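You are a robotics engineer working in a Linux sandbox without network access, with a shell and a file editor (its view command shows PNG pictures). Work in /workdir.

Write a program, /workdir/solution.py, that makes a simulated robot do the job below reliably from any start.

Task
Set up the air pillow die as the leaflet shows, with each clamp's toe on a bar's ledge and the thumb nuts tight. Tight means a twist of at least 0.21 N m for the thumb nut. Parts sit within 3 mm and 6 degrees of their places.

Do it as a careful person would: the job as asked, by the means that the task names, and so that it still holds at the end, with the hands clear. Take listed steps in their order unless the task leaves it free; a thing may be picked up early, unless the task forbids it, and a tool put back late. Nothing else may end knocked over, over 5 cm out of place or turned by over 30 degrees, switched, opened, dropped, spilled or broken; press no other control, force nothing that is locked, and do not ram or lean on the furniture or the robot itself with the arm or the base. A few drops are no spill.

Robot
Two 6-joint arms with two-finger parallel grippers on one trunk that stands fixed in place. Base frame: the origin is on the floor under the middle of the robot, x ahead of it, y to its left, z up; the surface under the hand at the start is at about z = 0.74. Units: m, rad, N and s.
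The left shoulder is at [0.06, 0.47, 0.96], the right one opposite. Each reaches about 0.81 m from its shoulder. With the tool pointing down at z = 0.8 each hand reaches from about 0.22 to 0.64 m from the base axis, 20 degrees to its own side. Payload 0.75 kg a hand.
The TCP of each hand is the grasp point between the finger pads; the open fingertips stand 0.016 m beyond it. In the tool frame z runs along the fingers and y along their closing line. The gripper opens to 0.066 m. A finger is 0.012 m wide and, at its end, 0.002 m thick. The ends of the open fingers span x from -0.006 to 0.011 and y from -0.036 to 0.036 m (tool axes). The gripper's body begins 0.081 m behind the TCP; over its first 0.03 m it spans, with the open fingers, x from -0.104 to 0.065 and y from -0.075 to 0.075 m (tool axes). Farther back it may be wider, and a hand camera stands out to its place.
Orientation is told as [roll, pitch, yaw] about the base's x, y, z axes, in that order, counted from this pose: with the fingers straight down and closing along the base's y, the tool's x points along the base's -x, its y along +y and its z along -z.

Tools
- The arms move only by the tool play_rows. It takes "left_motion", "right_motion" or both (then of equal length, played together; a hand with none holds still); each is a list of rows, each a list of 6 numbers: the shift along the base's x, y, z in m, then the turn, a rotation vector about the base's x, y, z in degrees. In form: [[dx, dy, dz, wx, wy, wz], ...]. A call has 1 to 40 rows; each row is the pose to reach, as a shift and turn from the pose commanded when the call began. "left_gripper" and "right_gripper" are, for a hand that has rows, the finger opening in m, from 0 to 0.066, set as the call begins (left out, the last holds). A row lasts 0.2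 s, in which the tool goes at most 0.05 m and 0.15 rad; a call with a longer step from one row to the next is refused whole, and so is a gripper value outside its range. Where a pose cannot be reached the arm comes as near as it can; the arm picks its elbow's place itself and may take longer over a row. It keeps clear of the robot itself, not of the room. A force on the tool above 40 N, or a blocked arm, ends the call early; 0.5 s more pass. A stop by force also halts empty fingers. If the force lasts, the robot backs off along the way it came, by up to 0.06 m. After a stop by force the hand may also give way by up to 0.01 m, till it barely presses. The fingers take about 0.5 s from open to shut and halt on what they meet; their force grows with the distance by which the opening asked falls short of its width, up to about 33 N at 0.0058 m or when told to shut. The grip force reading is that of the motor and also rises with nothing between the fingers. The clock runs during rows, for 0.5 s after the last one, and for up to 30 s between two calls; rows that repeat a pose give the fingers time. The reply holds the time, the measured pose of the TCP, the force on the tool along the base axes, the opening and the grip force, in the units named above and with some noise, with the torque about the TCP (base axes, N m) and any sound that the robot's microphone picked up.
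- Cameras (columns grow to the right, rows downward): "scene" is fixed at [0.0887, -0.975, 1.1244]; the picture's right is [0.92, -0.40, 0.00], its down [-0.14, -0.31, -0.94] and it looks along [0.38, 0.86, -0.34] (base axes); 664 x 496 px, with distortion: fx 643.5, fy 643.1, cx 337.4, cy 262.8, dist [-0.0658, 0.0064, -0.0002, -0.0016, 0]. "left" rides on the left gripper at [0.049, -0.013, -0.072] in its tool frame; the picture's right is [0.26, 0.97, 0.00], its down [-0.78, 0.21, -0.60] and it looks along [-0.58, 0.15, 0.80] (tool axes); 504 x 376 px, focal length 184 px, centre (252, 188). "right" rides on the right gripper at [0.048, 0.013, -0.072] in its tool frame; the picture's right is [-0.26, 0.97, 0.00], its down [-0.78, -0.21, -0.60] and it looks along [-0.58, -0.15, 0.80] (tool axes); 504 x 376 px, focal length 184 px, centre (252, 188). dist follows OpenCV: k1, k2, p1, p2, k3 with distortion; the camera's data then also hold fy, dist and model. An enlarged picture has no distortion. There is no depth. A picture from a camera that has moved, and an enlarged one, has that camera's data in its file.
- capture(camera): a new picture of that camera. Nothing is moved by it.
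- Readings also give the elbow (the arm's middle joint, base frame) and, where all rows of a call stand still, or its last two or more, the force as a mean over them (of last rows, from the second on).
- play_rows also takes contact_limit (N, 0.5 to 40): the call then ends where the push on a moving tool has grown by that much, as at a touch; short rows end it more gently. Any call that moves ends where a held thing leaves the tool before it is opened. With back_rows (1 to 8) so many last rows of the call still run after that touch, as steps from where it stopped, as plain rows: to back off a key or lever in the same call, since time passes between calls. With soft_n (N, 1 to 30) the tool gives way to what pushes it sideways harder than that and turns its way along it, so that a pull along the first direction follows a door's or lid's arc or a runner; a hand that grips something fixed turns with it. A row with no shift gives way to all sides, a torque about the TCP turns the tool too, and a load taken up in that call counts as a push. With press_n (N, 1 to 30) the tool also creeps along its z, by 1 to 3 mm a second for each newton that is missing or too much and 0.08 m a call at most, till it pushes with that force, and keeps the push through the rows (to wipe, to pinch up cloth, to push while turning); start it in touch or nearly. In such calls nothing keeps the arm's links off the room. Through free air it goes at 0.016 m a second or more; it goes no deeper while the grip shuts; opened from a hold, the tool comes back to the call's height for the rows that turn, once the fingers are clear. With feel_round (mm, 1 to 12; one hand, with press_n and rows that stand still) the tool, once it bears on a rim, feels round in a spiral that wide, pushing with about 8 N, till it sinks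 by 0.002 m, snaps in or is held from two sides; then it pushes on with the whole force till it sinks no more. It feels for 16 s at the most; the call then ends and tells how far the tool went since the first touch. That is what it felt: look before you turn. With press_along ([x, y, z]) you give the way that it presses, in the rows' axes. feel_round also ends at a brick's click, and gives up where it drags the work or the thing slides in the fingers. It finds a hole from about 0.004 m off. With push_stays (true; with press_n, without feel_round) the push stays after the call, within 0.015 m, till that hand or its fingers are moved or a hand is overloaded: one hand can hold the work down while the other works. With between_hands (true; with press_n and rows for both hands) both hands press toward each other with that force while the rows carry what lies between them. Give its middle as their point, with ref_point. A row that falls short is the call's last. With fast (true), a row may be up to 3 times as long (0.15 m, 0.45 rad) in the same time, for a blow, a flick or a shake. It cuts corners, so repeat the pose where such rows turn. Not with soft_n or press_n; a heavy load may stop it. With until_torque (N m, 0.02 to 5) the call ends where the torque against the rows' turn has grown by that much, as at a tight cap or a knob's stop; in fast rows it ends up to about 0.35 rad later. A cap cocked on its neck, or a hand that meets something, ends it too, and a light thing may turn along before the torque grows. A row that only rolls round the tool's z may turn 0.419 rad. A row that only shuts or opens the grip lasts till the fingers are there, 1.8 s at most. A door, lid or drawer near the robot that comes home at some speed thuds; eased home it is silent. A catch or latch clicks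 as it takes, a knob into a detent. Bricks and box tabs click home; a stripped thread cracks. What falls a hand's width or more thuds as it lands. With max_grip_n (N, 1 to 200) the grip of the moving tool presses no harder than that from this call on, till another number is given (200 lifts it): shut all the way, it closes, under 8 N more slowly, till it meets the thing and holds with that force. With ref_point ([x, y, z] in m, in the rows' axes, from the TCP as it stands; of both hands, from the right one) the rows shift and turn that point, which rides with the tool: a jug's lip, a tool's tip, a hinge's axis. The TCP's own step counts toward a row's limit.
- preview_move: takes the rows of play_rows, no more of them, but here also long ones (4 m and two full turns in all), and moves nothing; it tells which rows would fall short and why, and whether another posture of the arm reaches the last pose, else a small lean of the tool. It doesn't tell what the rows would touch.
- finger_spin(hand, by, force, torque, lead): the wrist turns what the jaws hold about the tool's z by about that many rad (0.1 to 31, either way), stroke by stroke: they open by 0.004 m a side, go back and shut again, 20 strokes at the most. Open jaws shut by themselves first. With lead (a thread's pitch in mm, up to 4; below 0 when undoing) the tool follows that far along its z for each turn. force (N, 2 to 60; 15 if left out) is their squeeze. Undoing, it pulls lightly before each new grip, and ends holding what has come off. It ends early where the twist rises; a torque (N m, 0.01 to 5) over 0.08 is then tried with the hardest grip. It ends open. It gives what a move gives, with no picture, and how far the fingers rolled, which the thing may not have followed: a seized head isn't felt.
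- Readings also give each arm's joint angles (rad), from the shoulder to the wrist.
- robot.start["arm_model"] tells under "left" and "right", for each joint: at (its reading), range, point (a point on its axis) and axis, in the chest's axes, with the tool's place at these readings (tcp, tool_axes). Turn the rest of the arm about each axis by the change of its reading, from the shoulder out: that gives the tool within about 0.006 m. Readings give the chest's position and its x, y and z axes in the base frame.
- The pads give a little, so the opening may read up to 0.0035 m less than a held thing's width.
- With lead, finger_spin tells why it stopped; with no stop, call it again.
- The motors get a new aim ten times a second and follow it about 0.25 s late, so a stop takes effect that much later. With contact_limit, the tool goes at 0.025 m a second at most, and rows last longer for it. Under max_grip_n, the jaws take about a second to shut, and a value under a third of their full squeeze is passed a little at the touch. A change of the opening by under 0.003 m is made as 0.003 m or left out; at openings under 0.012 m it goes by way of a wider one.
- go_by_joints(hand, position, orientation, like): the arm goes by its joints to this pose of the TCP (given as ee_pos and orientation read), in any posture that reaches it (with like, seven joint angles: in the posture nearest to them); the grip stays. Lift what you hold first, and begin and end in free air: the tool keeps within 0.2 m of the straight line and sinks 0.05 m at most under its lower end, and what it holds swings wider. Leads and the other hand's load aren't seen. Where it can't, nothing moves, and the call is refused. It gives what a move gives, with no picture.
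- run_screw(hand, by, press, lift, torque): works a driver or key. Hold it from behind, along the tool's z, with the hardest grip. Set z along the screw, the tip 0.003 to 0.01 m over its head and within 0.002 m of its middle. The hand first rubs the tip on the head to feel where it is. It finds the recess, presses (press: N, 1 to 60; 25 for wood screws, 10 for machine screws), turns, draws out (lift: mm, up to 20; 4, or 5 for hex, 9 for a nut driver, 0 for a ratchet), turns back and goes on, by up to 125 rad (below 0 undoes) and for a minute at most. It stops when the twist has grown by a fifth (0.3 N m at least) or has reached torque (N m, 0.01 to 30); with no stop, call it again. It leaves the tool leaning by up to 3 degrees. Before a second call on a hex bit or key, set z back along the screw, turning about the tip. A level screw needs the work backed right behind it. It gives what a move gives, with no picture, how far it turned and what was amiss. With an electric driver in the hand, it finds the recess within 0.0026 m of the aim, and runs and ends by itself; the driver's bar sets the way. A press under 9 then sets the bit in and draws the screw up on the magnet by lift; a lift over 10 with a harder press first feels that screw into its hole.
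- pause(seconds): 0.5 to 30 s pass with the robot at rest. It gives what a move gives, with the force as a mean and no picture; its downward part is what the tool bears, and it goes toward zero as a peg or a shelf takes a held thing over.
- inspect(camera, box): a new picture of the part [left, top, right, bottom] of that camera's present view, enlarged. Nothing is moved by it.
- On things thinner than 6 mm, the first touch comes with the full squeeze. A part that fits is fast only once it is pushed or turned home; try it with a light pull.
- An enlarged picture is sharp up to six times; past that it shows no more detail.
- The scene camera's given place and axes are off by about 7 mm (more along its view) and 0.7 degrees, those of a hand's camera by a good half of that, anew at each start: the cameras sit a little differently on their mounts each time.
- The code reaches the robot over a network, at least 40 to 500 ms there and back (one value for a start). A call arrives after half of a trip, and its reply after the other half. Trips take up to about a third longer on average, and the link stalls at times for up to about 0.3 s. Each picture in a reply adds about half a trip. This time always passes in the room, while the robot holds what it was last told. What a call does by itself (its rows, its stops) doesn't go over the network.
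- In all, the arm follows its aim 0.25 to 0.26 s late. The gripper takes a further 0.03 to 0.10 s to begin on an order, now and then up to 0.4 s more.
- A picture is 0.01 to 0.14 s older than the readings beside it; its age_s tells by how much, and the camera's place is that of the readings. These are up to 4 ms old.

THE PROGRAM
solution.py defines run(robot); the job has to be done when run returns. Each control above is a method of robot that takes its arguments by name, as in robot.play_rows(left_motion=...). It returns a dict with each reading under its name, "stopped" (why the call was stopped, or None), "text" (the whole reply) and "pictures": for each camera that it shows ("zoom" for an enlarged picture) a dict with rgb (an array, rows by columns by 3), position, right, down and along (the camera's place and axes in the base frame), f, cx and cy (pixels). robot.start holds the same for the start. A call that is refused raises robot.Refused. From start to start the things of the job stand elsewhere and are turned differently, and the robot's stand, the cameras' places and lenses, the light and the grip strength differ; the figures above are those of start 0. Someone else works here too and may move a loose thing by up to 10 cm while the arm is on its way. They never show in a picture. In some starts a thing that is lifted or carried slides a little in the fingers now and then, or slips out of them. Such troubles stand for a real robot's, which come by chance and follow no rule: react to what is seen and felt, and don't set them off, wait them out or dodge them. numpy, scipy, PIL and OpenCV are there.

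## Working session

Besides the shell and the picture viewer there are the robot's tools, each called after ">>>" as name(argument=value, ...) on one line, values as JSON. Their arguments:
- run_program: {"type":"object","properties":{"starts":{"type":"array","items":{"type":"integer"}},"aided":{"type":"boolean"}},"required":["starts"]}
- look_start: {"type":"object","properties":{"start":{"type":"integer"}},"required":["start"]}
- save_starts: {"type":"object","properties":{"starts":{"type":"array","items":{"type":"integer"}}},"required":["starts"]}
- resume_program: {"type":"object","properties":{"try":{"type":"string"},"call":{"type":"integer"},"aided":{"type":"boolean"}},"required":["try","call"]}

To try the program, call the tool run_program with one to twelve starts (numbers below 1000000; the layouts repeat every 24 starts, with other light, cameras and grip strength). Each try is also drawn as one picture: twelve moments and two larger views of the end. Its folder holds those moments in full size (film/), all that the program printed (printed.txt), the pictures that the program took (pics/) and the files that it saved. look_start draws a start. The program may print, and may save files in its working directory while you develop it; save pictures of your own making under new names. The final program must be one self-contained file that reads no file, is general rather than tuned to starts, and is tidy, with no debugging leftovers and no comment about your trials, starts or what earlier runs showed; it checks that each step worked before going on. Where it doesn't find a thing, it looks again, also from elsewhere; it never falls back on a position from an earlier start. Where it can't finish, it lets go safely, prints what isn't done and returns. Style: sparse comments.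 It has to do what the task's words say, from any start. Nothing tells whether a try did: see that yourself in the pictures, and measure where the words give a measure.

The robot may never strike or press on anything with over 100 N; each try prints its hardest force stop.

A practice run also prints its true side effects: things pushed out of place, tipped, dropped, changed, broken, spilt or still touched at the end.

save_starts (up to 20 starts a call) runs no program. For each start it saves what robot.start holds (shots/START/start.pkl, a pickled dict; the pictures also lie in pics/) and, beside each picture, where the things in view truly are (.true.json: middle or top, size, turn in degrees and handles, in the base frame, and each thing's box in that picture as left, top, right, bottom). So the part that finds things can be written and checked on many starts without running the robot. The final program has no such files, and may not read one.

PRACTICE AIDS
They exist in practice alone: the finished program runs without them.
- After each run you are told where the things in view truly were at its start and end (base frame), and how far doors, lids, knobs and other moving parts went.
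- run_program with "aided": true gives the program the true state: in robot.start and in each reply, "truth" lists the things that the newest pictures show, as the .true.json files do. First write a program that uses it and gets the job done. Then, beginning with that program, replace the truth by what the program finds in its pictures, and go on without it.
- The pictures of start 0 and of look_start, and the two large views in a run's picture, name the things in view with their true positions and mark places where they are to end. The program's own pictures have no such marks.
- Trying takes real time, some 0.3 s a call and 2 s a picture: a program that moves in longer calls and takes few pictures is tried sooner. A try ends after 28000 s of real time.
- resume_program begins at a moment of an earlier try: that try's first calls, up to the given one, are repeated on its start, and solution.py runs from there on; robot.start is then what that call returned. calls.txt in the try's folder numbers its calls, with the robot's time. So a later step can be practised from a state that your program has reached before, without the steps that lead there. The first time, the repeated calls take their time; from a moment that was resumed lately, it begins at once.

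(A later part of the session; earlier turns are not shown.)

```bash
cd /workdir; cat src/arm.py src/models.py src/dev.py
```

```text
HEAVY = 11.6
MOST_BIAS = np.array([10, 18, 18, 10, 14, 12]) / 1000


def nominal_eye(side):
    axes = [[0.2565 * side, -0.7755, -0.577], [0.9665, 0.2057 * side, 0.1535 * side], [0, -0.597, 0.802]]
    return pose(axes, (0.0485, -0.0127 * side, -0.072))


def between(a, b, f):
    t = a @ spin(f * rotvec(inv(a) @ b))
    t[:3, 3] = a[:3, 3] + f * (b[:3, 3] - a[:3, 3])
    return t


def strides(a, b, reach, turn):
    """How many steps of at most `reach` and `turn` lie between poses."""
    d = apart(b, a)
    return np.maximum(norm(d[..., :3]) / reach, norm(d[..., 3:]) / turn)


class Upset(Exception):
    """A move was cut short, or a load has left the fingers."""


class Posture:
    """An arm's true kinematics, learnt from its camera's sights of the plate."""

    # Doubt in the base's pose, the joints' zeros, their flex and the camera's mount.
    DOUBT = np.r_[0.03, 0.03, 0.005, 0.005, 0.005, 0.02, 0.025, 0.008, 0.008, 0.07, 0.04, 0.07, 0.0005,
                  [0.001] * 3, [0.007] * 3]
    NOISE = np.diag(np.r_[[0.00025] * 3, [0.0012] * 3] ** 2)
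    ELBOW = 0.17

    def __init__(self, chain, base):
        self.chain, self.side = chain, np.sign(chain.shoulder[1])
        self.base0, self.eye0 = base, nominal_eye(self.side)
        self.tool = inv(self.eye0)
        self.load = 0.0
        self.forget()

    def forget(self):
        self.sights, self.cover = [], np.diag(self.DOUBT ** 2)
        self.adopt(np.zeros(len(self.DOUBT)))

    def adopt(self, p):
        self.params = p
        self.base, self.eye = nudge(self.base0, p[:6]), nudge(self.eye0, p[13:])
        self.zero, self.flex = p[6:12], p[12]
        self.shoulder = apply(self.base, self.chain.shoulder)

    def camera(self, q, load=None):
        sag = self.flex * self.chain.torques(q, self.load if load is None else load)
        return self.base @ self.chain.fk(q + self.zero + sag) @ self.eye

    def fk(self, q):
        return self.camera(q) @ self.tool

    def ik(self, t, clip=False):
        """Joint readings for a tool pose; with clip, a pose out of reach is drawn toward the shoulder."""
        q = self.chain.ik(inv(self.base) @ t @ inv(self.eye @ self.tool), (self.ELBOW + 0.03) * clip) - self.zero
        return q - self.flex * self.chain.torques(q, self.load)

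    def slack(self, q):
        """How far the joints are from their limits, a straight elbow and a straight wrist."""
        low = np.maximum(self.chain.limits[0] + 0.06, [-2, -2, self.chain.bend + self.ELBOW, -2.2, 0.3, -4])
        high = np.minimum(self.chain.limits[1] - [0.06, 0, 0.06, 0.06, 0.06, 0.06], [2, 2, 2.7, 2.2, 4, 4])
        return np.minimum(q - low, high - q).min(-1)

    def slopes(self, function):
        p, value, columns = self.params, function(), []
        for step in np.eye(len(p)) * 1e-6:
            self.adopt(p + step)
            columns.append((function() - value) / 1e-6)
        self.adopt(p)
        return value, np.stack(columns, -1)

    def doubt(self, q):
        """Covariance of the plate's pose as the camera should see it, about the camera."""
        cam = self.camera(q)
        _, jac = self.slopes(lambda: apart(inv(self.camera(q)), inv(cam), cam[:3, 3]))
        return jac @ self.cover @ jac.T + self.NOISE

    def learn(self, q, fit):
        weight = inv(inv(fit.info / 2 + np.eye(6) * 10) + self.NOISE)
        self.sights.append((q, self.load, fit.t, inv(fit.t)[:3, 3], weight))
        qs, loads, seen, eyes, weights = map(np.array, zip(*self.sights))
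        for _ in range(4 if len(qs) < 8 else 2):
            miss, jac = self.slopes(lambda: apart(inv(self.camera(qs, loads)), seen, eyes))
            chi = np.einsum("ni,nij,nj->n", miss, weights, miss)
            trust = 1 / (1 + chi / 15) if len(qs) > 3 else np.ones(len(qs))
            pull = jac.swapaxes(1, 2) @ weights * trust[:, None, None]
            self.cover = inv((pull @ jac).sum(0) + np.diag(self.DOUBT ** -2))
            self.adopt(self.params - self.cover @ ((pull @ miss[..., None]).sum(0)[:, 0] + self.params / self.DOUBT ** 2))
        self.chi = chi  #DBG


class Arm(Posture):
    """Drives the soft joints: each aim leads its goal by the joint's sag and friction."""

    def __init__(self, robot, hand, base):
        super().__init__(Chain(robot.start["arm_model"][hand], np.array(robot.start["chest position"])), base)
        self.robot, self.hand = robot, hand
        self.held, self.grasp, self.lost = None, None, True
        self.bias = np.zeros((2, 6))
        self.note(robot.start)
        self.aim = self.q.copy()

    def note(self, reply):
        self.reply = reply
        self.q = self.chain.ik(read_pose(reply, self.hand))
        self.opening = reply[self.hand + "_opening"]

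    @property
    def pose(self):
        return self.fk(self.q)

    def play(self, q):
        """The middle and half width of the band round its aim in which each joint sticks."""
        torque = self.chain.torques(q, self.load)
        sag = (np.array([0, 2.2, 0, 0, 0, 0]) + np.array([0, 2.25, 2.05, 10, 5.5, 0]) * torque) / 1000
        stick = (np.array([2.5, 4.6, 4.5, 2.5, 1, 2.5]) + np.array([0, 1.28, 0.5, 0, 0, 0]) * np.abs(torque)) / 1000
        return sag + self.bias.mean(0), np.maximum(stick + (self.bias[1] - self.bias[0]) / 2, 0)

    def sync(self, q):
        aim = q - self.play(q)[0]
        t = self.chain.fk(aim)
        with contextlib.suppress(self.robot.Refused):
            self.note(self.robot.go_by_joints(
                hand=self.hand, position=t[:3, 3].tolist(), like=np.insert(aim * self.chain.sign, 2, 0).tolist(),
                orientation=Rotation.from_matrix((t @ DOWN)[:3, :3]).as_euler("xyz").tolist()))
            self.aim, self.lost = aim, False

    def send(self, aims, opening=None, **options):
        aims = np.array([self.aim, *np.clip(aims, *self.chain.limits + [[0.001], [-0.001]])])
        poses = self.chain.fk(aims)
        counts = np.floor(strides(poses[:-1], poses[1:], 0.047, 0.142)).astype(int) + 1
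        aims = np.vstack([np.linspace(a, b, n + 1)[1:] for a, b, n in zip(aims, aims[1:], counts)])
        if opening is not None:
            options[self.hand + "_gripper"] = opening
        for part in np.array_split(aims, len(aims) // 40 + 1):
            start, poses = self.chain.fk(self.aim), self.chain.fk(part)
            rows = np.c_[poses[:, :3, 3] - start[:3, 3], np.degrees(rotvec(poses @ inv(start)))]
            try:
                self.note(self.robot.play_rows(**{self.hand + "_motion": rows.tolist()}, **options))
            except self.robot.Refused as why:
                raise Upset(why) from why
            self.aim = part[-1]
            if self.reply["stopped"]:
                self.aim, self.lost = self.q - self.play(self.q)[0], True
            if self.reply["stopped"] or self.dropped():
                raise Upset(self.reply["stopped"] or "the load has gone")

    def dropped(self):
        return self.held is not None and self.opening < 0.007

    def strained(self, q):
        return self.chain.torques(q, self.load)[1] > HEAVY

    def follow(self, path, free=True, **options):
        """Lead the joints through a list of readings; in free air, learn from the miss."""
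        q, way, turned, aims = self.q.copy(), np.zeros(6), self.q.copy(), []
        before = self.q  #DBG
        for a, b in zip([self.q, *path], path):
            for goal in np.linspace(a, b, 2 + self.strained(a) * int(max(a[1] - b[1], 0) / 0.012))[1:]:
                (sag, stick), moves = self.play(goal), np.abs(goal - q) > 0.0005
                sign = np.where(moves, np.sign(goal - q), way)
                turned, way, q = np.where(sign != way, q, turned), sign, np.where(moves, goal, q)
                aims.append(q - sag + way * stick)
                if way[1] < 0 and self.strained(q):
                    self.send(aims, **options)
                    self.await_shoulder(q[1])
                    aims, free = aims[-1:], False
        self.send(aims + [aims[-1], q - sag], **options)
        keep("follow", hand=self.hand, before=before, goal=q, q=self.q, edge=aims[-1], aim=self.aim, way=way, turned=turned, n=len(path), load=self.load, free=free)  #DBG
        if free:
            for j in np.flatnonzero((q - turned) * way > 0.003):
                self.bias[int(way[j] < 0), j] += 0.25 * np.clip(self.q[j] - q[j], -0.008, 0.008)
            self.bias = self.bias.clip(-MOST_BIAS, MOST_BIAS)

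    def await_shoulder(self, angle):
        """At the end of its strength the shoulder only creeps upward."""
        for _ in range(10):
            if self.q[1] < angle + 0.002:
                break
            self.note(self.robot.pause(seconds=min(500 * (self.q[1] - angle), 4)))
        if _ > 0: dbg("   haul", _, (self.q[1] - angle) * 1000, self.chain.torques(self.q, self.load)[1], self.reply["time_s"])  #DBG

    def line(self, goal, step=0.01, start=None):
        start = self.pose if start is None else start
        n = int(strides(start, goal, step, min(0.12, 8 * step))) + 1
        return list(self.ik(np.array([between(start, goal, (i + 1) / n) for i in range(n)]), True))

    def arc(self, a, b, speed=1.0):
        fine = np.linspace(a, b, 25)
        poses = self.chain.fk(fine)
        way = np.r_[0, np.cumsum(strides(poses[:-1], poses[1:], 0.04 * speed, 0.135))]
        return list(a + np.outer(np.interp(np.linspace(0, way[-1], int(way[-1]) + 2), way, np.linspace(0, 1, 25)), b - a)[1:])

    def miss(self, goal):
        now = self.pose
        return np.r_[now[:3, 3] - goal[:3, 3], rotvec(now @ inv(goal))]

    def settle(self, goal, side, up, step=0.008, tries=12, **options):
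        """Go straight to a pose, and again till the miss is small."""
        for k in range(tries):
            self.follow(self.line(goal, step), **options)
            miss = self.miss(goal)
            if max(norm(miss[:2]) / side, abs(miss[2]) / up, norm(miss[3:]) / 0.012) < 1 + k / 10:
                break
        dbg("   settle", k, miss * 1000)  #DBG
        return miss

    def jaws(self, opening):
        self.send([self.aim], opening)

    def twist(self):
        """The torque that holds back a clockwise turn about the vertical, from the last joint's effort and lag."""
        axis = read_pose(self.reply, self.hand)[:3, 2]
        return (axis @ self.reply[self.hand + "_wrist_torque"] + 8.5 * (self.q[5] - self.aim[5])) / 2 / axis[2]

    def shot(self, box=None):
        if box is None:
            return self.robot.capture(camera=self.hand)["pictures"][self.hand]
        return self.robot.inspect(camera=self.hand, box=[int(b) for b in box])["pictures"]["zoom"]

    def picture(self, box=None):
        pic = Picture(self.shot(box))
        pic.hide_fingers(self.tool, self.opening)
        if box is None:
            self.frame = pic
        return pic


RIB = [(12, 5.7, 0.4), (12, 23.8, 0.3), (8, 32, 1), (4, 32, 1), (0, 23.8, 0.3), (0, 0, 1), (18, 0, 1), (18, 5.7, 1)]


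def bar_mesh(length):
    return sweep([(r - 6, z, w) for r, z, w in RIB], [(0, -length / 2, 0), (0, length / 2, 0)], False)


def tube_mesh(foot_bore, bore, outer, top, n):
    return lathe([(foot_bore, 10, 0), (foot_bore, 0, 0.5), (outer, 0, 1), (outer, 17.2, 0), (top, 26, 1),
                  (bore, 26, 1), (bore, 13, 0)], n=n)


def clamp_mesh():
    body = sweep([(-34, 0, 1), (14, 0, 1), (14, 9.9, 1), (-21.7, 9.9, 0), (-34, 4, 1)],
                 [(0, -11.9, 0), (0, 11.9, 0)], False)
    return join([body, lathe([(5, 9.95, -1), (4.7, 9.95, 1.5)], n=20, solid=False),
                 lathe([(4.7, -0.05, 1.5), (5, -0.05, -1)], n=20, solid=False)])


def peg_mesh(radius, height, x, y, n=16):
    return lathe([(radius, 0, 1), (radius, height - 1.1, 0), (radius - 1.1, height, 0), (0.01, height, -1)],
                 x, y, n, False)


def fittings_mesh():
    pieces = [peg_mesh(11.92, 7, 0, 39.95, 28), peg_mesh(3.92, 9, 0, -12.1), peg_mesh(3.92, 9, 0, -50)]
    for k, s in enumerate((102, 132, 102, 132)):
        fences = [block(s + 4.1, s + 15.9, y, y + 2.8, 0, 3.8) for y in (12.7, -15.5)]
        pieces.append(join([peg_mesh(3.9, 15.9, s, 0), *fences]).moved(rz(k * PI / 2)))
    return join(pieces)


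def plate_mesh():
    ring = [(sx * 30, sy * 60.1, (k + i / 8) * PI / 2)
            for k, (sx, sy) in enumerate(((1, 1), (-1, 1), (-1, -1), (1, -1))) for i in range(9)]
    groove = sweep([(54, 0, -1), (43.4, 0, 0), (42.65, -1.2, 1), (42.65, -6, -1), (23.15, -6, -1),
                    (23.15, -1.2, 1), (22.4, 0, 0), (12, 0, -1)], ring, True, False)
    slab = block(-125, 125, -155, 155, -16, 0)
    slab = Mesh(slab.verts, slab.faces, {e: 1.0 if slab.verts[list(e), 2].min() == 0 else 0.3 for e in slab.sharp})
    mesh = join([slab, groove, fittings_mesh()])
    mesh.tris = mesh.tris[len(slab.tris):]
    return mesh


# Each part stands on its frame's origin; x points to the ledge of an electrode and the heel of a clamp.
MESH = {
    "ring": tube_mesh(12.65, 14.9, 20, 18, 32),
    "spot": tube_mesh(4.65, 4.95, 10, 8.05, 24),
    "corner": sweep([(r + 24, z, w) for r, z, w in RIB],
                    [(-30, 0, a) for a in np.radians(np.linspace(-45, 45, 13))], False),
    "long": bar_mesh(118.4),
    "short": bar_mesh(58.4),
    "clamp": clamp_mesh(),
    "nut": lathe([(4.33, 0.8, 1), (5.15, 0, 0.7), (9, 0, 0.7), (9, 3, 0.4), (13.4, 3, 1), (13.8, 3.7, -1),
                  (13.8, 13.3, -1), (13.45, 14, 1), (4.33, 14, 1.5)]),
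    "plate": plate_mesh(),
    "fittings": fittings_mesh(),
    "slab": block(-125, 125, -155, 155, -16, 0),
    "leaflet": block(0, 3, -213.5, 213.5, 0, 302).moved(ry(PI / 6)),
}

# Cross-sections of a finger in the tool frame, from the tip back: z, x from, x to, y from, y to.
FINGER = np.array([(15.7, -1.6, 8.25, 0, 1.7), (-22, -15, 15.85, 3.65, 18.4), (-33, -19, 19, 4.7, 22.5),
                   (-39, -21.5, 25.5, 5.3, 24), (-46, -24.5, 28.5, 6, 25), (-53, -26, 27, 6.7, 25.5),
                   (-58, -26, 22.5, 7, 26), (-80, -22, 22, 7, 27)]) / 1000


def finger_corners(opening, side):
    return np.array([[(x, side * (y + opening / 2), z) for x, y in ((a, c), (a, d), (b, d), (b, c))]
                     for z, a, b, c, d in FINGER])


def fingers_mesh(opening):
    faces = [(i, (i + 1) % 4, (i + 1) % 4 + 4, i + 4) for i in range(4)] + [(3, 2, 1, 0), (4, 5, 6, 7)]
    cut = {(4, 5): -1, (5, 6): -1, (6, 7): -1, (4, 7): -1}
    return join([Mesh(finger_corners(opening, s)[:2].reshape(-1, 3), [f[::s] for f in faces], cut) for s in (1, -1)])


import pickle as _pk, time as _time, traceback as _tb
LOG = []
CAP = globals().get('CAP', 5000)


class Logged:
    def __init__(self, robot):
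        self._r, self.Refused = robot, robot.Refused
        self.start = robot.start
        LOG.append(('start', {}, self._slim(robot.start, True)))

    def _slim(self, r, keep=False):
        r = dict(r)
        if r.get('pictures') and not keep:
            r['pictures'] = {k: {**p, 'rgb': cv2.imencode('.png', p['rgb'], [16, 1])[1]} for k, p in r['pictures'].items()}
        return r

    def __getattr__(self, name):
        def call(**k):
            try:
                r = getattr(self._r, name)(**k)
            except self.Refused as e:
                LOG.append((name, k, str(e)))
                raise
            LOG.append((name, k, self._slim(r)))
            if r.get('time_s', 0) > CAP: raise TimeoutError
            return r
        return call


NOTES = []


TEXT = []


def dbg(*a):
    TEXT.append(' '.join(['[%d]' % (len(LOG) - 1)] + [str(np.round(x, 2)) if isinstance(x, (np.ndarray, float)) else str(x) for x in a]))


def keep(tag, **k):
    NOTES.append(dict(tag=tag, call=len(LOG) - 1, **{n: dict(vars(v)) if isinstance(v, Fit) else v for n, v in k.items()}))


_run = run


def run(robot):
    np.set_printoptions(precision=2, suppress=True, linewidth=200)
    t0 = _time.time()
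    try:
        _run(Logged(robot))
    except Exception:
        print(_tb.format_exc()[-900:]); dbg(_tb.format_exc())
    finally:
        print('calls', len(LOG), 'real', round(_time.time() - t0), 'cpu', round(_time.process_time()))
        if type(robot).__name__ != 'Replay':
            open('dbg.txt', 'w').write('\n'.join(TEXT) + '\n')
            _pk.dump(LOG, open('log.pkl', 'wb'))
            _pk.dump(NOTES, open('notes.pkl', 'wb'))
```

```bash
cd /workdir; cat src/vis.py src/mesh.py; grep -n "^def \|^[A-Z_]* =" src/kin.py
```

```text
class Picture:
    """An image with its lens; `told` is the camera pose that came with it."""

    def __init__(self, shot):
        rgb = np.ascontiguousarray(shot["rgb"])
        self.f, self.c = shot["f"], np.array([shot["cx"], shot["cy"]]) - 0.5
        if "dist" in shot:
            k = np.array([[self.f, 0, self.c[0]], [0, shot["fy"], self.c[1]], [0, 0, 1]])
            rgb = cv2.undistort(rgb, k, np.array(shot["dist"]), None, k * [[1, 1, 1], [1, self.f / k[1, 1], 1], [1, 1, 1]])
        self.rgb = rgb
        self.size = np.array(rgb.shape[1::-1])
        self.told = pose(np.array([shot["right"], shot["down"], shot["along"]]).T, shot["position"])
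        self.tone = cv2.GaussianBlur(rgb.astype(np.float32), (0, 0), 0.6)
        self.hidden = np.zeros(rgb.shape[:2], np.uint8)

    def project(self, pts):
        return pts[..., :2] / np.maximum(pts[..., 2:], 1e-4) * self.f + self.c

    def rays(self, uv):
        uv = (np.asarray(uv, float) - self.c) / self.f
        return np.concatenate([uv, np.ones(uv.shape[:-1] + (1,))], -1)

    def hide_fingers(self, tool, opening):
        for side in (1, -1):
            corners = apply(tool, finger_corners(opening, side))
            corners[..., 2] = np.maximum(corners[..., 2], 0.004)
            uv = np.round(self.project(corners)).astype(np.int32)
            for a, b in zip(uv, uv[1:]):
                cv2.fillConvexPoly(self.hidden, cv2.convexHull(np.vstack([a, b])), 1)
        grow = int(2 + self.f / 200)
        self.hidden = cv2.dilate(self.hidden, np.ones((2 * grow + 1,) * 2))

    def shows(self, uv, margin=2):
        ok = ((uv >= margin) & (uv <= self.size - 1 - margin)).all(-1)
        ij = np.clip(np.round(uv), 0, self.size - 1).astype(int)
        return ok & (self.hidden[ij[..., 1], ij[..., 0]] == 0)


def sample(image, uv):
    flat = uv.reshape(-1, 2).astype(np.float32)
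    pad = np.zeros((-len(flat) % 512, 2), np.float32)
    out = cv2.remap(image, np.vstack([flat, pad]).reshape(-1, 512, 2), None, cv2.INTER_LINEAR,
                    borderMode=cv2.BORDER_REPLICATE)
    return out.reshape((-1,) + image.shape[2:])[:len(flat)].reshape(uv.shape[:-1] + image.shape[2:])


def covered(pts, mesh, t, slack=0.0004):
    """Which camera-frame points lie behind the mesh at pose t."""
    out = np.zeros(len(pts), bool)
    centre = apply(t, mesh.centre)
    dist = np.linalg.norm(pts, axis=1)
    near = np.linalg.norm(np.cross(pts, centre), axis=1) < mesh.radius * dist
    if near.any():
        a, b, c = apply(t, mesh.verts)[mesh.tris].transpose(1, 0, 2)
        rows = np.stack([np.cross(b, c), np.cross(c, a), np.cross(a, b)])
        det = (a * rows[0]).sum(1)
        front = det < -1e-13
        lam = (rows[:, front] / det[front, None]).astype(np.float32) @ pts[near].T.astype(np.float32)
        out[near] = ((lam.min(0) > -1e-5) & (lam.sum(0) > 1 + slack / dist[near])).any(0)
    return out


class Outline:
    """Points along the visible edges of a mesh, in its own frame; poses are in the camera's frame."""

    def __init__(self, pic, mesh, t, others=(), gap=6.0, clip=True):
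        eye = inv(t)[:3, 3]
        front = (((eye - mesh.anchors) * mesh.normals).sum(1) > 0)[mesh.sides]
        weight = np.where(front[:, 0] != front[:, 1], np.maximum(mesh.weight, 0.8) * (mesh.weight >= 0),
                          np.maximum(mesh.weight, 0) * front[:, 0])
        ids = np.flatnonzero(weight)
        ends = apply(t, mesh.verts[mesh.edges[ids]])
        ends[..., 2] = np.maximum(ends[..., 2], 0.03)
        uv = pic.project(ends)
        marks = np.r_[0, np.cumsum(np.minimum(np.linalg.norm(uv[:, 1] - uv[:, 0], axis=1), 1500))]
        at = np.arange(gap / 2, marks[-1], gap)
        k = np.searchsorted(marks, at) - 1
        self.edge, self.frac = ids[k], ((at - marks[k]) / (marks[k + 1] - marks[k]))[:, None]
        a, b = mesh.verts[mesh.edges[self.edge]].transpose(1, 0, 2)
        self.pts = a + (b - a) * self.frac
        self.along = (b - a) / np.linalg.norm(b - a, axis=1, keepdims=True)
        self.weight = weight[self.edge]
        cam = apply(t, self.pts)
        keep = cam[:, 2] > 0.02
        if clip:
            keep &= pic.shows(pic.project(cam))
        for other, where in [(mesh, t), *others]:
            keep[keep] = ~covered(cam[keep], other, where)
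        self.keep(keep)

    def keep(self, mask):
        for name in ("edge", "frac", "pts", "along", "weight"):
            setattr(self, name, getattr(self, name)[mask])

    def image(self, pic, t):
        uv = pic.project(apply(t, self.pts))
        d = pic.project(apply(t, self.pts + 1e-4 * self.along)) - uv
        d /= np.linalg.norm(d, axis=1, keepdims=True) + 1e-12
        return uv, np.stack([-d[:, 1], d[:, 0]], 1)


def edge_peaks(pic, uv, normal, reach, count=4):
    """Offsets and strengths (0 to 1) of the clearest image edges along each normal."""
    steps = np.arange(-math.ceil(reach) - 2, math.ceil(reach) + 3, dtype=float)
    line = uv[:, None] + steps[:, None] * normal[:, None]
    side = np.stack([normal[:, 1], -normal[:, 0]], 1)[:, None] * 1.5
    strip = [sample(pic.tone, line + k * side) for k in (-1, 0, 1)]
    mean = sum(strip) / 3
    slope = np.linalg.norm(mean[:, 2:] - mean[:, :-2], axis=2) / 2
    skew = np.linalg.norm(strip[2] - strip[0], axis=2)[:, 2:-2] / 3
    left, mid, right = slope[:, :-2], slope[:, 1:-1], slope[:, 2:]
    power = np.maximum(mid - 1.5 * skew, 0) ** 2
    power = power / (power + (2.0 + 0.028 * mean[:, 2:-2].mean(2)) ** 2) * ((mid >= left) & (mid > right)) * pic.shows(line[:, 2:-2], 0)
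    offset = steps[2:-2] + 0.5 * (left - right) / np.minimum(left - 2 * mid + right, -1e-6)
    best = np.argsort(-power, axis=1)[:, :count]
    return np.take_along_axis(offset, best, 1).clip(-99, 99), np.take_along_axis(power, best, 1)


def assign(miss, offset, power, sigma):
    """Soft choice among each point's candidate edges: residual, weight and support."""
    r = miss[:, None] - offset
    like = power * np.exp(-0.5 * (r / sigma) ** 2)
    total = like.sum(1)
    return (like * r).sum(1) / (total + 1e-9), total / (total + 0.15), like.max(1)


class Fit:
    def __init__(self, t, score=0.0, count=0, info=None):
        self.t, self.score, self.count, self.info = t, score, count, info


def fit_edges(pics, mesh, t, spread, others=(), reach=(8, 4, 2), prior=None, pivot=None, gap=6.0):
    """Refine a pose in the camera's frame on pictures taken from one place."""
    pivot = mesh.centre if pivot is None else pivot
    prior = t if prior is None else prior
    stiff = inv(spread) if np.ndim(spread) == 2 else np.diag(np.asarray(spread, float) ** -2)
    result = Fit(t)
    for r in reach:
        sets = []
        for pic in pics:
            o = Outline(pic, mesh, t, others, gap)
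            if len(o.pts):
                uv, normal = o.image(pic, t)
                sets.append((pic, o, uv, normal, *edge_peaks(pic, uv, normal, r)))
        count = sum(len(s[1].pts) for s in sets)
        if count < 8:
            return Fit(t)
        for sigma in np.maximum(np.array([0.5, 0.5, 0.4, 0.3, 0.25]) * r, 0.7):
            info, grad, support = np.zeros((6, 6)), np.zeros(6), 0.0
            for pic, o, uv, normal, offset, power in sets:
                cam = apply(t, o.pts)
                res, w, like = assign(((pic.project(cam) - uv) * normal).sum(1), offset, power, sigma)
                z = cam[:, 2:]
                g = np.c_[normal, -(normal * cam[:, :2]).sum(1, keepdims=True) / z] * pic.f / z @ t[:3, :3]
                jac = np.c_[g, np.cross(o.pts - pivot, g)]
                w = w * o.weight / (2.5 * sigma ** 2)
                info += jac.T @ (jac * w[:, None])
                grad += jac.T @ (w * res)
                support += (like * o.weight).sum()
            t = nudge(t, -np.linalg.solve(info + stiff, grad + stiff @ apart(t, prior, pivot)), pivot)
        result = Fit(t, support / sum(s[1].weight.sum() for s in sets), count, info)
    return result


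def slide_search(pic, mesh, t, reach, others=(), count=3, gap=5.0):
    """Best sideways shifts, by up to `reach` pixels, of the outline over the picture's edges."""
    o = Outline(pic, mesh, t, others, gap, clip=False)
    uv, normal = o.image(pic, t)
    keep = ((uv > -reach) & (uv < pic.size + reach)).all(1)
    if keep.sum() < 8:
        return []
    pick = np.flatnonzero(keep)[::keep.sum() // 250 + 1]
    uv, normal, weight = np.round(uv[pick] / 2).astype(int), normal[pick], o.weight[pick]
    n = int(reach / 2) + 1
    maps, seen = (np.pad(a, [(0, 0)] * (a.ndim - 2) + [(2 * n + 1,) * 2] * 2) for a in edge_maps(pic))
    bins = np.round(np.arctan2(normal[:, 1], normal[:, 0]) / PI * len(maps)).astype(int) % len(maps)
    total, room = np.zeros((2, 2 * n + 1, 2 * n + 1), np.float32)
    for (u, v), b, w in zip(uv + n + 1, bins, weight):
        total += w * maps[b, v:v + 2 * n + 1, u:u + 2 * n + 1]
        room += w * seen[v:v + 2 * n + 1, u:u + 2 * n + 1]
    score = total / (room + 0.15 * weight.sum())
    peaks = np.argwhere(score >= cv2.dilate(score, np.ones((5, 5))))
    peaks = peaks[np.argsort(-score[tuple(peaks.T)])[:count]]
    centre = apply(t, o.pts[pick]).mean(0)
    out = []
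    for v, u in peaks:
        ray = pic.rays(pic.project(centre) + 2 * np.array([u - n, v - n]))
        out.append((float(score[v, u]), shift(*(ray * centre[2] - centre)) @ t))
    return out


def edge_maps(pic, bins=12):
    """Half-size maps of edge strength for each direction, and of what the picture shows."""
    if not hasattr(pic, "maps"):
        gx, gy = (cv2.Sobel(np.sqrt(pic.tone + 6) * 16, cv2.CV_32F, *d, scale=0.125) for d in ((1, 0), (0, 1)))
        xx, yy, xy = (cv2.GaussianBlur((a * b).sum(2), (0, 0), 0.8) for a, b in ((gx, gx), (gy, gy), (gx, gy)))
        power = np.hypot(xx - yy, 2 * xy)
        heading = np.arctan2(2 * xy, xx - yy)
        seen = (pic.hidden == 0).astype(np.float32)
        power = seen * power / (power + 15 + 0.5 * cv2.GaussianBlur(power, (0, 0), 2.5))
        maps = [cv2.dilate(power * np.exp(4 * (np.cos(heading - 2 * PI * b / bins) - 1)), np.ones((2, 2)))
                for b in range(bins)]
        pic.maps = np.array([m[::2, ::2] for m in maps]), seen[::2, ::2]
    return pic.maps


class Mesh:
    """Flat faces with their edges; a smooth edge shows only where it is an outline."""

    def __init__(self, verts, faces, sharp):
        self.verts, self.faces, self.sharp = np.asarray(verts, float), faces, sharp
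        self.tris = np.array([(f[0], f[i], f[i + 1]) for f in faces for i in range(1, len(f) - 1)])
        v = self.verts
        normals = np.array([np.cross(v[list(f)], np.roll(v[list(f)], -1, 0)).sum(0) for f in faces])
        self.normals = normals / (np.linalg.norm(normals, axis=1, keepdims=True) + 1e-18)
        self.anchors = v[[f[0] for f in faces]]
        sides = {}
        for k, f in enumerate(faces):
            for a, b in zip(f, f[1:] + f[:1]):
                sides.setdefault((min(a, b), max(a, b)), []).append(k)
        self.edges = np.array(list(sides))
        self.sides = np.array([(s[0], s[-1]) for s in sides.values()])
        self.weight = np.array([sharp.get(e, 0.0) for e in sides])
        self.centre = (v.min(0) + v.max(0)) / 2
        self.radius = np.linalg.norm(v - self.centre, axis=1).max()

    def moved(self, t):
        return Mesh(apply(t, self.verts), self.faces, self.sharp)


def join(meshes):
    verts, faces, sharp, n = [], [], {}, 0
    for m in meshes:
        verts.append(m.verts)
        faces += [tuple(i + n for i in f) for f in m.faces]
        sharp.update({(a + n, b + n): w for (a, b), w in m.sharp.items()})
        n += len(m.verts)
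    return Mesh(np.vstack(verts), faces, sharp)


def sweep(profile, path, loop, solid=True):
    """Sweep (offset, height, crease weight) along (x, y, heading of the offset), anticlockwise."""
    n, m = len(profile), len(path)
    verts = [(x + r * math.cos(a), y + r * math.sin(a), z) for x, y, a in path for r, z, _ in profile]
    faces, sharp = [], {}
    for j in range(m if loop else m - 1):
        a, b = j * n, (j + 1) % m * n
        for i in range(n):
            k = (i + 1) % n
            if solid or k:
                faces.append((a + i, b + i, b + k, a + k))
            sharp[min(a, b) + i, max(a, b) + i] = profile[i][2]
    if not loop:
        faces += [tuple(range(n)), tuple((m - 1) * n + (n - i) % n for i in range(n))]
        for a in (0, (m - 1) * n):
            for i in range(n):
                sharp[a + min(i, (i + 1) % n), a + max(i, (i + 1) % n)] = 1.0
    return Mesh(np.array(verts) / 1000, faces, sharp)


def lathe(profile, x=0.0, y=0.0, n=32, solid=True):
    grow = 1 + PI ** 2 / (3 * n * n)
    return sweep([(r * grow, z, w) for r, z, w in profile],
                 [(x, y, 2 * PI * i / n) for i in range(n)], True, solid)


def block(x0, x1, y0, y1, z0, z1):
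    return sweep([(x0, z0, 1), (x1, z0, 1), (x1, z1, 1), (x0, z1, 1)], [(0, y0, 0), (0, y1, 0)], False)
12:PI = math.pi
13:DOWN = np.diag([-1.0, 1.0, -1.0, 1.0])
16:def norm(v):
20:def shift(x=0.0, y=0.0, z=0.0):
26:def swivel(i, j, a):
33:def rx(a):
37:def ry(a):
41:def rz(a):
45:def pose(axes, place):
51:def inv(t):
55:def apply(t, pts):
62:def spin(v):
68:def rotvec(t):
72:def nudge(t, step, pivot=np.zeros(3)):
77:def apart(t, ref, pivot=np.zeros(3)):
82:def heading(t):
86:def wrap(a):
134:def read_pose(reply, hand):
```

```bash
cd /workdir; cat tmp/sh.py tmp/ed.py; for d in runs/027_start*; do echo "== $d"; grep -E "MOVE (long|short)|  down [0-9]+ (3[0-9]|2[0-9])|  gap" $d/dbg.txt | awk '{ if ($2=="MOVE") printf "\n%s %s %s %s %s %s | ", $1,$3,$4,$5,$7,$8; else if ($2=="gap") printf "gap %s %s; ", $3,$4; else printf "d%s z=%s; ", $3, $0 }' | sed -E 's/z=\[[0-9]+\] +down [0-9]+ [0-9.]+ \[ *([-0-9.]+) +([-0-9.]+) +([-0-9.]+)[^;]*;/(\1,\2,\3)/g' | cut -c1-230; echo; done
```

```text
import sys,re
run,a,b=sys.argv[1],int(sys.argv[2]),int(sys.argv[3]); skip=set(sys.argv[4:])|{'settle','cal','leaflet','params','fingers','haul','scene'}
out=[]
for l in open(f'/workdir/runs/{run}/dbg.txt'):
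    m=re.match(r'\[(\d+)\]',l)
    if not m or not a<=int(m[1])<=b: continue
    l=re.sub(r'\s+',' ',l.replace('np.float64','')); l=re.sub(r'(\d\.\d\d)\d+',r'\1',l); l=re.sub(r'(\d\d+)\.\d*',r'\1',l).replace('[ ','[').replace(' ]',']')
    w=l.split()
    if w[1] in skip: continue
    if w[1]=='identify' and w[2]=='False': l=w[0]+'idNone'
    if w[1]=='search': l=w[0]+'search'+l[l.index('[',3):l.index(']',8)+1]
    if w[1]=='seen': l=' '.join(w[:5])
    if w[1]=='inhand': l=' '.join(w[:4])
    if w[1]=='placed': l=' '.join(w[:4])+' ['+l.split('[')[2 if float(w[3])<float(w[2])+.1 else 3].split(']')[0]+']'
    if w[1]=='down': l=' '.join(w[:4])+' ['+' '.join(l.split('[')[2].split()[:3])+']'
    if w[1] in('tuck','pushed'): l=' '.join(w[:5])
    out.append(l[:135])
print(' '.join(('\n' if re.search('MOVE|CHAOS|RESULT|UPSET|TURN',o) else '')+o for o in out)[:int(__import__('os').environ.get('N',6000))])
def sub(f,a,b,n=1):
    s=open(f'/workdir/src/{f}.py').read(); assert s.count(a)==n,(f,a,s.count(a)); open(f'/workdir/src/{f}.py','w').write(s.replace(a,b))
def cut(f,a,b,new):
    s=open(f'/workdir/src/{f}.py').read(); assert s.count(a)==1,(a,s.count(a)); i=s.index(a); j=s.index(b,i+1) if b else len(s)
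    open(f'/workdir/src/{f}.py','w').write(s[:i]+new+s[j:])
== runs/027_start100

[299] long ('right', True, 25, 0.012, | gap 1.01 1.05; d0 (-1.24,-1.13,19.25) 
[328] long ('left', False, 10, 0.012, | 
[345] long ('left', True, 36, 0.012, | gap 1.17 0.37; d0 (-1.29,1.7,16.73) 
[379] short ('left', True, 10, 0.012, | gap 0.97 0.95; d0 (2.65,-0.44,25.) d0 (1.85,0.27,23.19) 
[454] short ('left', True, 18, 0.012, | gap 1.41 0.62; d0 (0.07,0.04,18.37) 
[478] short ('right', True, 25, 0.012, | gap 1.31 0.58; d0 (2.56,-0.96,23.23) 
[528] short ('right', True, 0, 0.012, | gap 0.99 1.44; d0 (2.44,0.2,24.99) 
[609] short ('right', True, 0, 0.012, | gap 0.67 1.65; d0 (0.03,-0.77,19.05) 

== runs/027_start101

[343] long ('left', True, 43, 0.012, | gap 0.49 1.01; d0 (-2.81,0.98,16.03) 
[376] long ('left', True, 41, 0.012, | 
[486] long ('left', True, 18, 0.012, | 
[519] long ('left', False, 36, 0.032, | 
[552] long ('left', False, 42, 0.012, | 
[581] long ('left', True, 18, 0.012, | gap 1.21 0.38; d0 (-2.18,0.86,19.) 
[606] short ('left', True, 10, 0.012, | gap 0.64 1.32; d0 (0.23,-0.64,19.25) 
[630] short ('left', False, 0, 0.012, | 
[646] short ('right', True, 25, 0.012, | gap 1.18 -0.28; d0 (0.31,-0.65,19.02) 

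== runs/027_start102

[312] long ('left', True, 36, 0.012, | gap 0.67 0.52; d0 (-1.65,0.92,16.6) 
[351] long ('left', True, 0, 0.012, | gap 0.29 0.57; d0 (-0.86,0.,20.13) 
[382] short ('left', True, 10, 0.012, | gap 0.29 0.42; d0 (-0.23,0.59,19.55) 
[411] short ('left', False, 25, 0.012, | 
[427] short ('left', True, 31, 0.012, | gap 0.84 0.94; d0 (-0.23,0.31,19.7) 

== runs/027_start105

[372] long ('left', True, 43, 0.012, | gap 1.41 0.03; d0 (0.82,-0.5,21.63) 
[560] long ('left', True, 36, 0.012, | gap 1.7 1.21; d0 (0.28,-1.87,20.99) 
[616] long ('left', False, 40, 0.012, | 
[692] long ('left', True, 31, 0.012, | gap 0.23 0.26; d0 (-0.24,0.55,19.24) 
[726] short ('left', True, 18, 0.012, | gap 0.75 0.84; d0 (1.44,-1.27,29.27) d0 (1.7,-2.44,26.2) 
[806] short ('left', True, 18, 0.012, | gap -0.35 1.31; d0 (-0.36,-0.36,20.42) 
[834] short ('left', False, 0, 0.012, | 
[849] short ('left', False, 0, 0.012, | 
[868] short ('right', True, 40, 0.012, | gap 1.14 0.04; d0 (0.97,-0.15,19.64) 

== runs/027_start107

[275] long ('left', True, 10, 0.012, | gap 1.21 0.87; d0 (-2.4,0.56,20.1) 
[304] long None None 0. -6.] | 
[320] long ('left', True, 10, 0.012, | gap 1.02 1.06; d0 (-0.64,1.64,19.14) 
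[347] short ('left', True, 10, 0.012, | gap 0.5 1.19; d0 (-0.53,2.,19.13) 
[372] short ('left', False, 43, 0.012, | 
[394] short ('left', True, 10, 0.012, | gap 0.39 1.39; d0 (-1.32,3.04,16.38) 

== runs/027_start108

[358] long ('left', False, 0, 0.012, | 
[379] long ('right', True, 43, 0.012, | gap 0.92 0.44; d0 (-1.16,0.19,18.09) 
[432] long ('left', True, 43, 0.012, | gap 0.44 0.78; d0 (-0.45,0.4,19.75) 
[472] short ('left', True, 25, 0.012, | gap 0.18 0.61; d0 (2.76,1.29,24.5) 
[569] short ('left', True, 25, 0.012, | gap 0.95 -0.13; d0 (-0.42,1.57,15.31) 
[603] short ('right', True, 0, 0.012, | gap 1.05 0.72; d0 (-0.78,-0.54,21.47) 

== runs/027_start109

[312] long ('left', True, 43, 0.012, | gap 0.64 0.77; d0 (0.01,0.17,20.67) 
[359] long ('left', True, 31, 0.012, | gap 0.37 0.44; d0 (-2.41,1.81,15.86) 
[385] short ('left', True, 10, 0.012, | gap 0.39 0.5; d0 (0.92,1.63,17.9) 
[445] short ('left', True, 10, 0.012, | gap 0.93 1.9; d0 (0.72,0.56,20.66) 
[472] short ('right', True, 18, 0.012, | gap 0.94 1.4; d0 (-0.14,-3.03,17.31) 

== runs/027_start111

[324] long ('left', True, 43, 0.012, | gap 0.52 0.67; d0 (-1.98,0.06,16.58) 
[372] long ('left', True, 18, 0.012, | gap 0.77 0.07; d0 (-2.3,0.1,22.01) 
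[424] long ('left', True, 18, 0.012, | gap 0.96 -0.02; d0 (-0.42,0.6,18.54) 
[455] short ('left', True, 10, 0.012, | gap 1.46 1.27; d0 (-0.69,0.31,19.8) 
[482] short ('left', False, 10, 0.012, | 
[500] short ('right', True, 18, 0.012, | gap 1.5 0.27; d0 (0.15,-0.28,19.69) 

== runs/027_start113

[319] long ('left', False, 10, 0.012, | 
[343] long ('left', False, 10, 0.012, | 
[368] long ('left', False, 10, 0.012, | 
[387] long ('right', True, 36, 0.012, | gap 1.41 0.91; d0 (-1.31,1.57,17.24) 
[520] long ('right', True, 40, 0.012, | gap 0.6 0.93; d0 (-0.86,-0.25,18.02) 
[560] long ('left', False, 10, 0.012, | 
[587] long ('right', True, 31, 0.012, | gap 0.74 0.94; d0 (0.01,1.69,25.33) d0 (-0.33,1.71,24.08) 
[671] long ('right', True, 31, 0.012, | gap 1.44 0.46; d0 (-1.41,1.74,24.54) 
[767] long ('right', True, 31, 0.012, | gap 0.94 1.58; d0 (2.73,2.93,27.47) d0 (-1.37,1.98,22.24) 
[857] long ('right', True, 31, 0.012, | gap 1.04 1.2; d0 (-0.88,2.51,24.6) 
[909] long ('right', True, 31, 0.012, | gap 1.22 1.47; d0 (-1.05,1.83,23.55) 
[973] long ('right', True, 31, 0.012, | gap 1.48 1.09; d0 (1.08,2.7,27.24) d0 (-0.77,2.56,22.31) 
[1074] long ('right', True, 31, 0.012, | gap 0.26 0.92; d0 (-0.88,2.1,23.63) 
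[1147] long ('right', True, 31, 0.012, | 
[1544] long ('right', True, 37, 0.012, | gap 0.93 1.48; d0 (2.02,2.4,27.92) d0 (1.28,2.72,24.5) 
[1596] long ('right', True, 31, 0.012, | gap 2.38 1.36; d0 (0.04,1.12,24.92) 

== runs/027_start116

[254] long ('left', True, 43, 0.012, | gap 0.91 0.55; d0 (-0.63,0.63,19.54) 
[313] long ('left', True, 31, 0.012, | gap 0.72 1.64; d0 (-0.35,0.17,20.8) 
[338] short ('left', True, 18, 0.012, | gap 0.51 0.99; d0 (1.93,-0.81,28.12) d0 (0.52,1.35,18.13) 
[426] short ('left', True, 18, 0.012, | gap 1.0 0.13; d0 (-0.47,0.89,20.94) 
[456] short ('left', False, 46, 0.012, | 
[501] short ('right', True, 18, 0.012, | gap 0.33 0.61; d0 (-0.21,-1.11,18.28) 

== runs/027_start118

[330] long ('left', False, 31, 0.012, | 
[400] long ('right', True, 43, 0.012, | gap 0.55 0.47; d0 (-1.63,1.56,21.38) 
[544] long ('right', True, 43, 0.012, | gap 0.34 1.58; d0 (0.35,0.19,17.42) 
[581] long None None 0. -6.] | 
[594] long ('left', False, 0, 0.012, | 
[612] long ('right', True, 18, 0.012, | gap 0.21 1.26; d0 (-2.54,-0.97,15.01) 
[647] short ('left', True, 18, 0.012, | gap 0.51 0.41; d0 (3.05,-2.37,31.76) d0 (2.22,-3.25,28.53) 
[707] long ('right', True, 18, 0.012, | gap 0.57 1.26; d0 (-0.18,0.08,19.82) 
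[739] short ('left', True, 18, 0.012, | gap 1.36 0.9; d0 (3.48,-2.36,31.6) d0 (2.36,-2.82,28.5) 
[796] short ('left', True, 25, 0.012, | gap 0.35 0.7; d0 (1.22,-2.02,31.54) d0 (2.98,-4.34,31.36) d1 (3.45,-2.07,30.7) d1 (1.25,-1.94,27.68) 
[863] short ('left', True, 25, 0.012, | gap 1.32 0.78; d0 (1.81,-1.58,31.54) d0 (2.42,-3.09,30.62) d1 (-0.2,-1.74,28.76) d1 (-0.71,-2.95,27.11) 
[929] short ('left', True, 25, 0.012, | gap 0.87 0.85; d0 (1.37,-2.69,28.52) d0 (0.48,-2.37,26.64) 
[1039] short ('left', True, 25, 0.012, | gap 1.11 0.64; d0 (-0.08,2.,16.37) 
[1070] short ('left', False, 10, 0.012, | 
[1095] short ('right', True, 10, 0.012, | gap -0.46 0.79; d0 (1.51,-0.28,26.24) d0 (2.43,0.19,25.02) 
[1222] short ('right', True, 10, 0.012, | gap 0.96 1.23; d0 (1.7,-0.8,21.29) 

== runs/027_start122

[292] long ('left', True, 43, 0.012, | gap 0.69 0.61; d0 (-0.48,0.68,16.69) 
[332] long ('left', True, 31, 0.012, | gap 1.45 1.11; d0 (-1.55,0.99,20.25) 
[366] short ('left', True, 18, 0.012, | gap 0.9 0.53; d0 (-0.98,1.18,21.02) 
[393] short ('left', False, 0, 0.012, | 
[410] short ('right', True, 18, 0.012, | gap 0.27 0.33; d0 (0.3,-0.28,20.38) 
[1399] long ('right', False, 52, 0.032, | 
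[2040] long None None 0. -6.] | 
```

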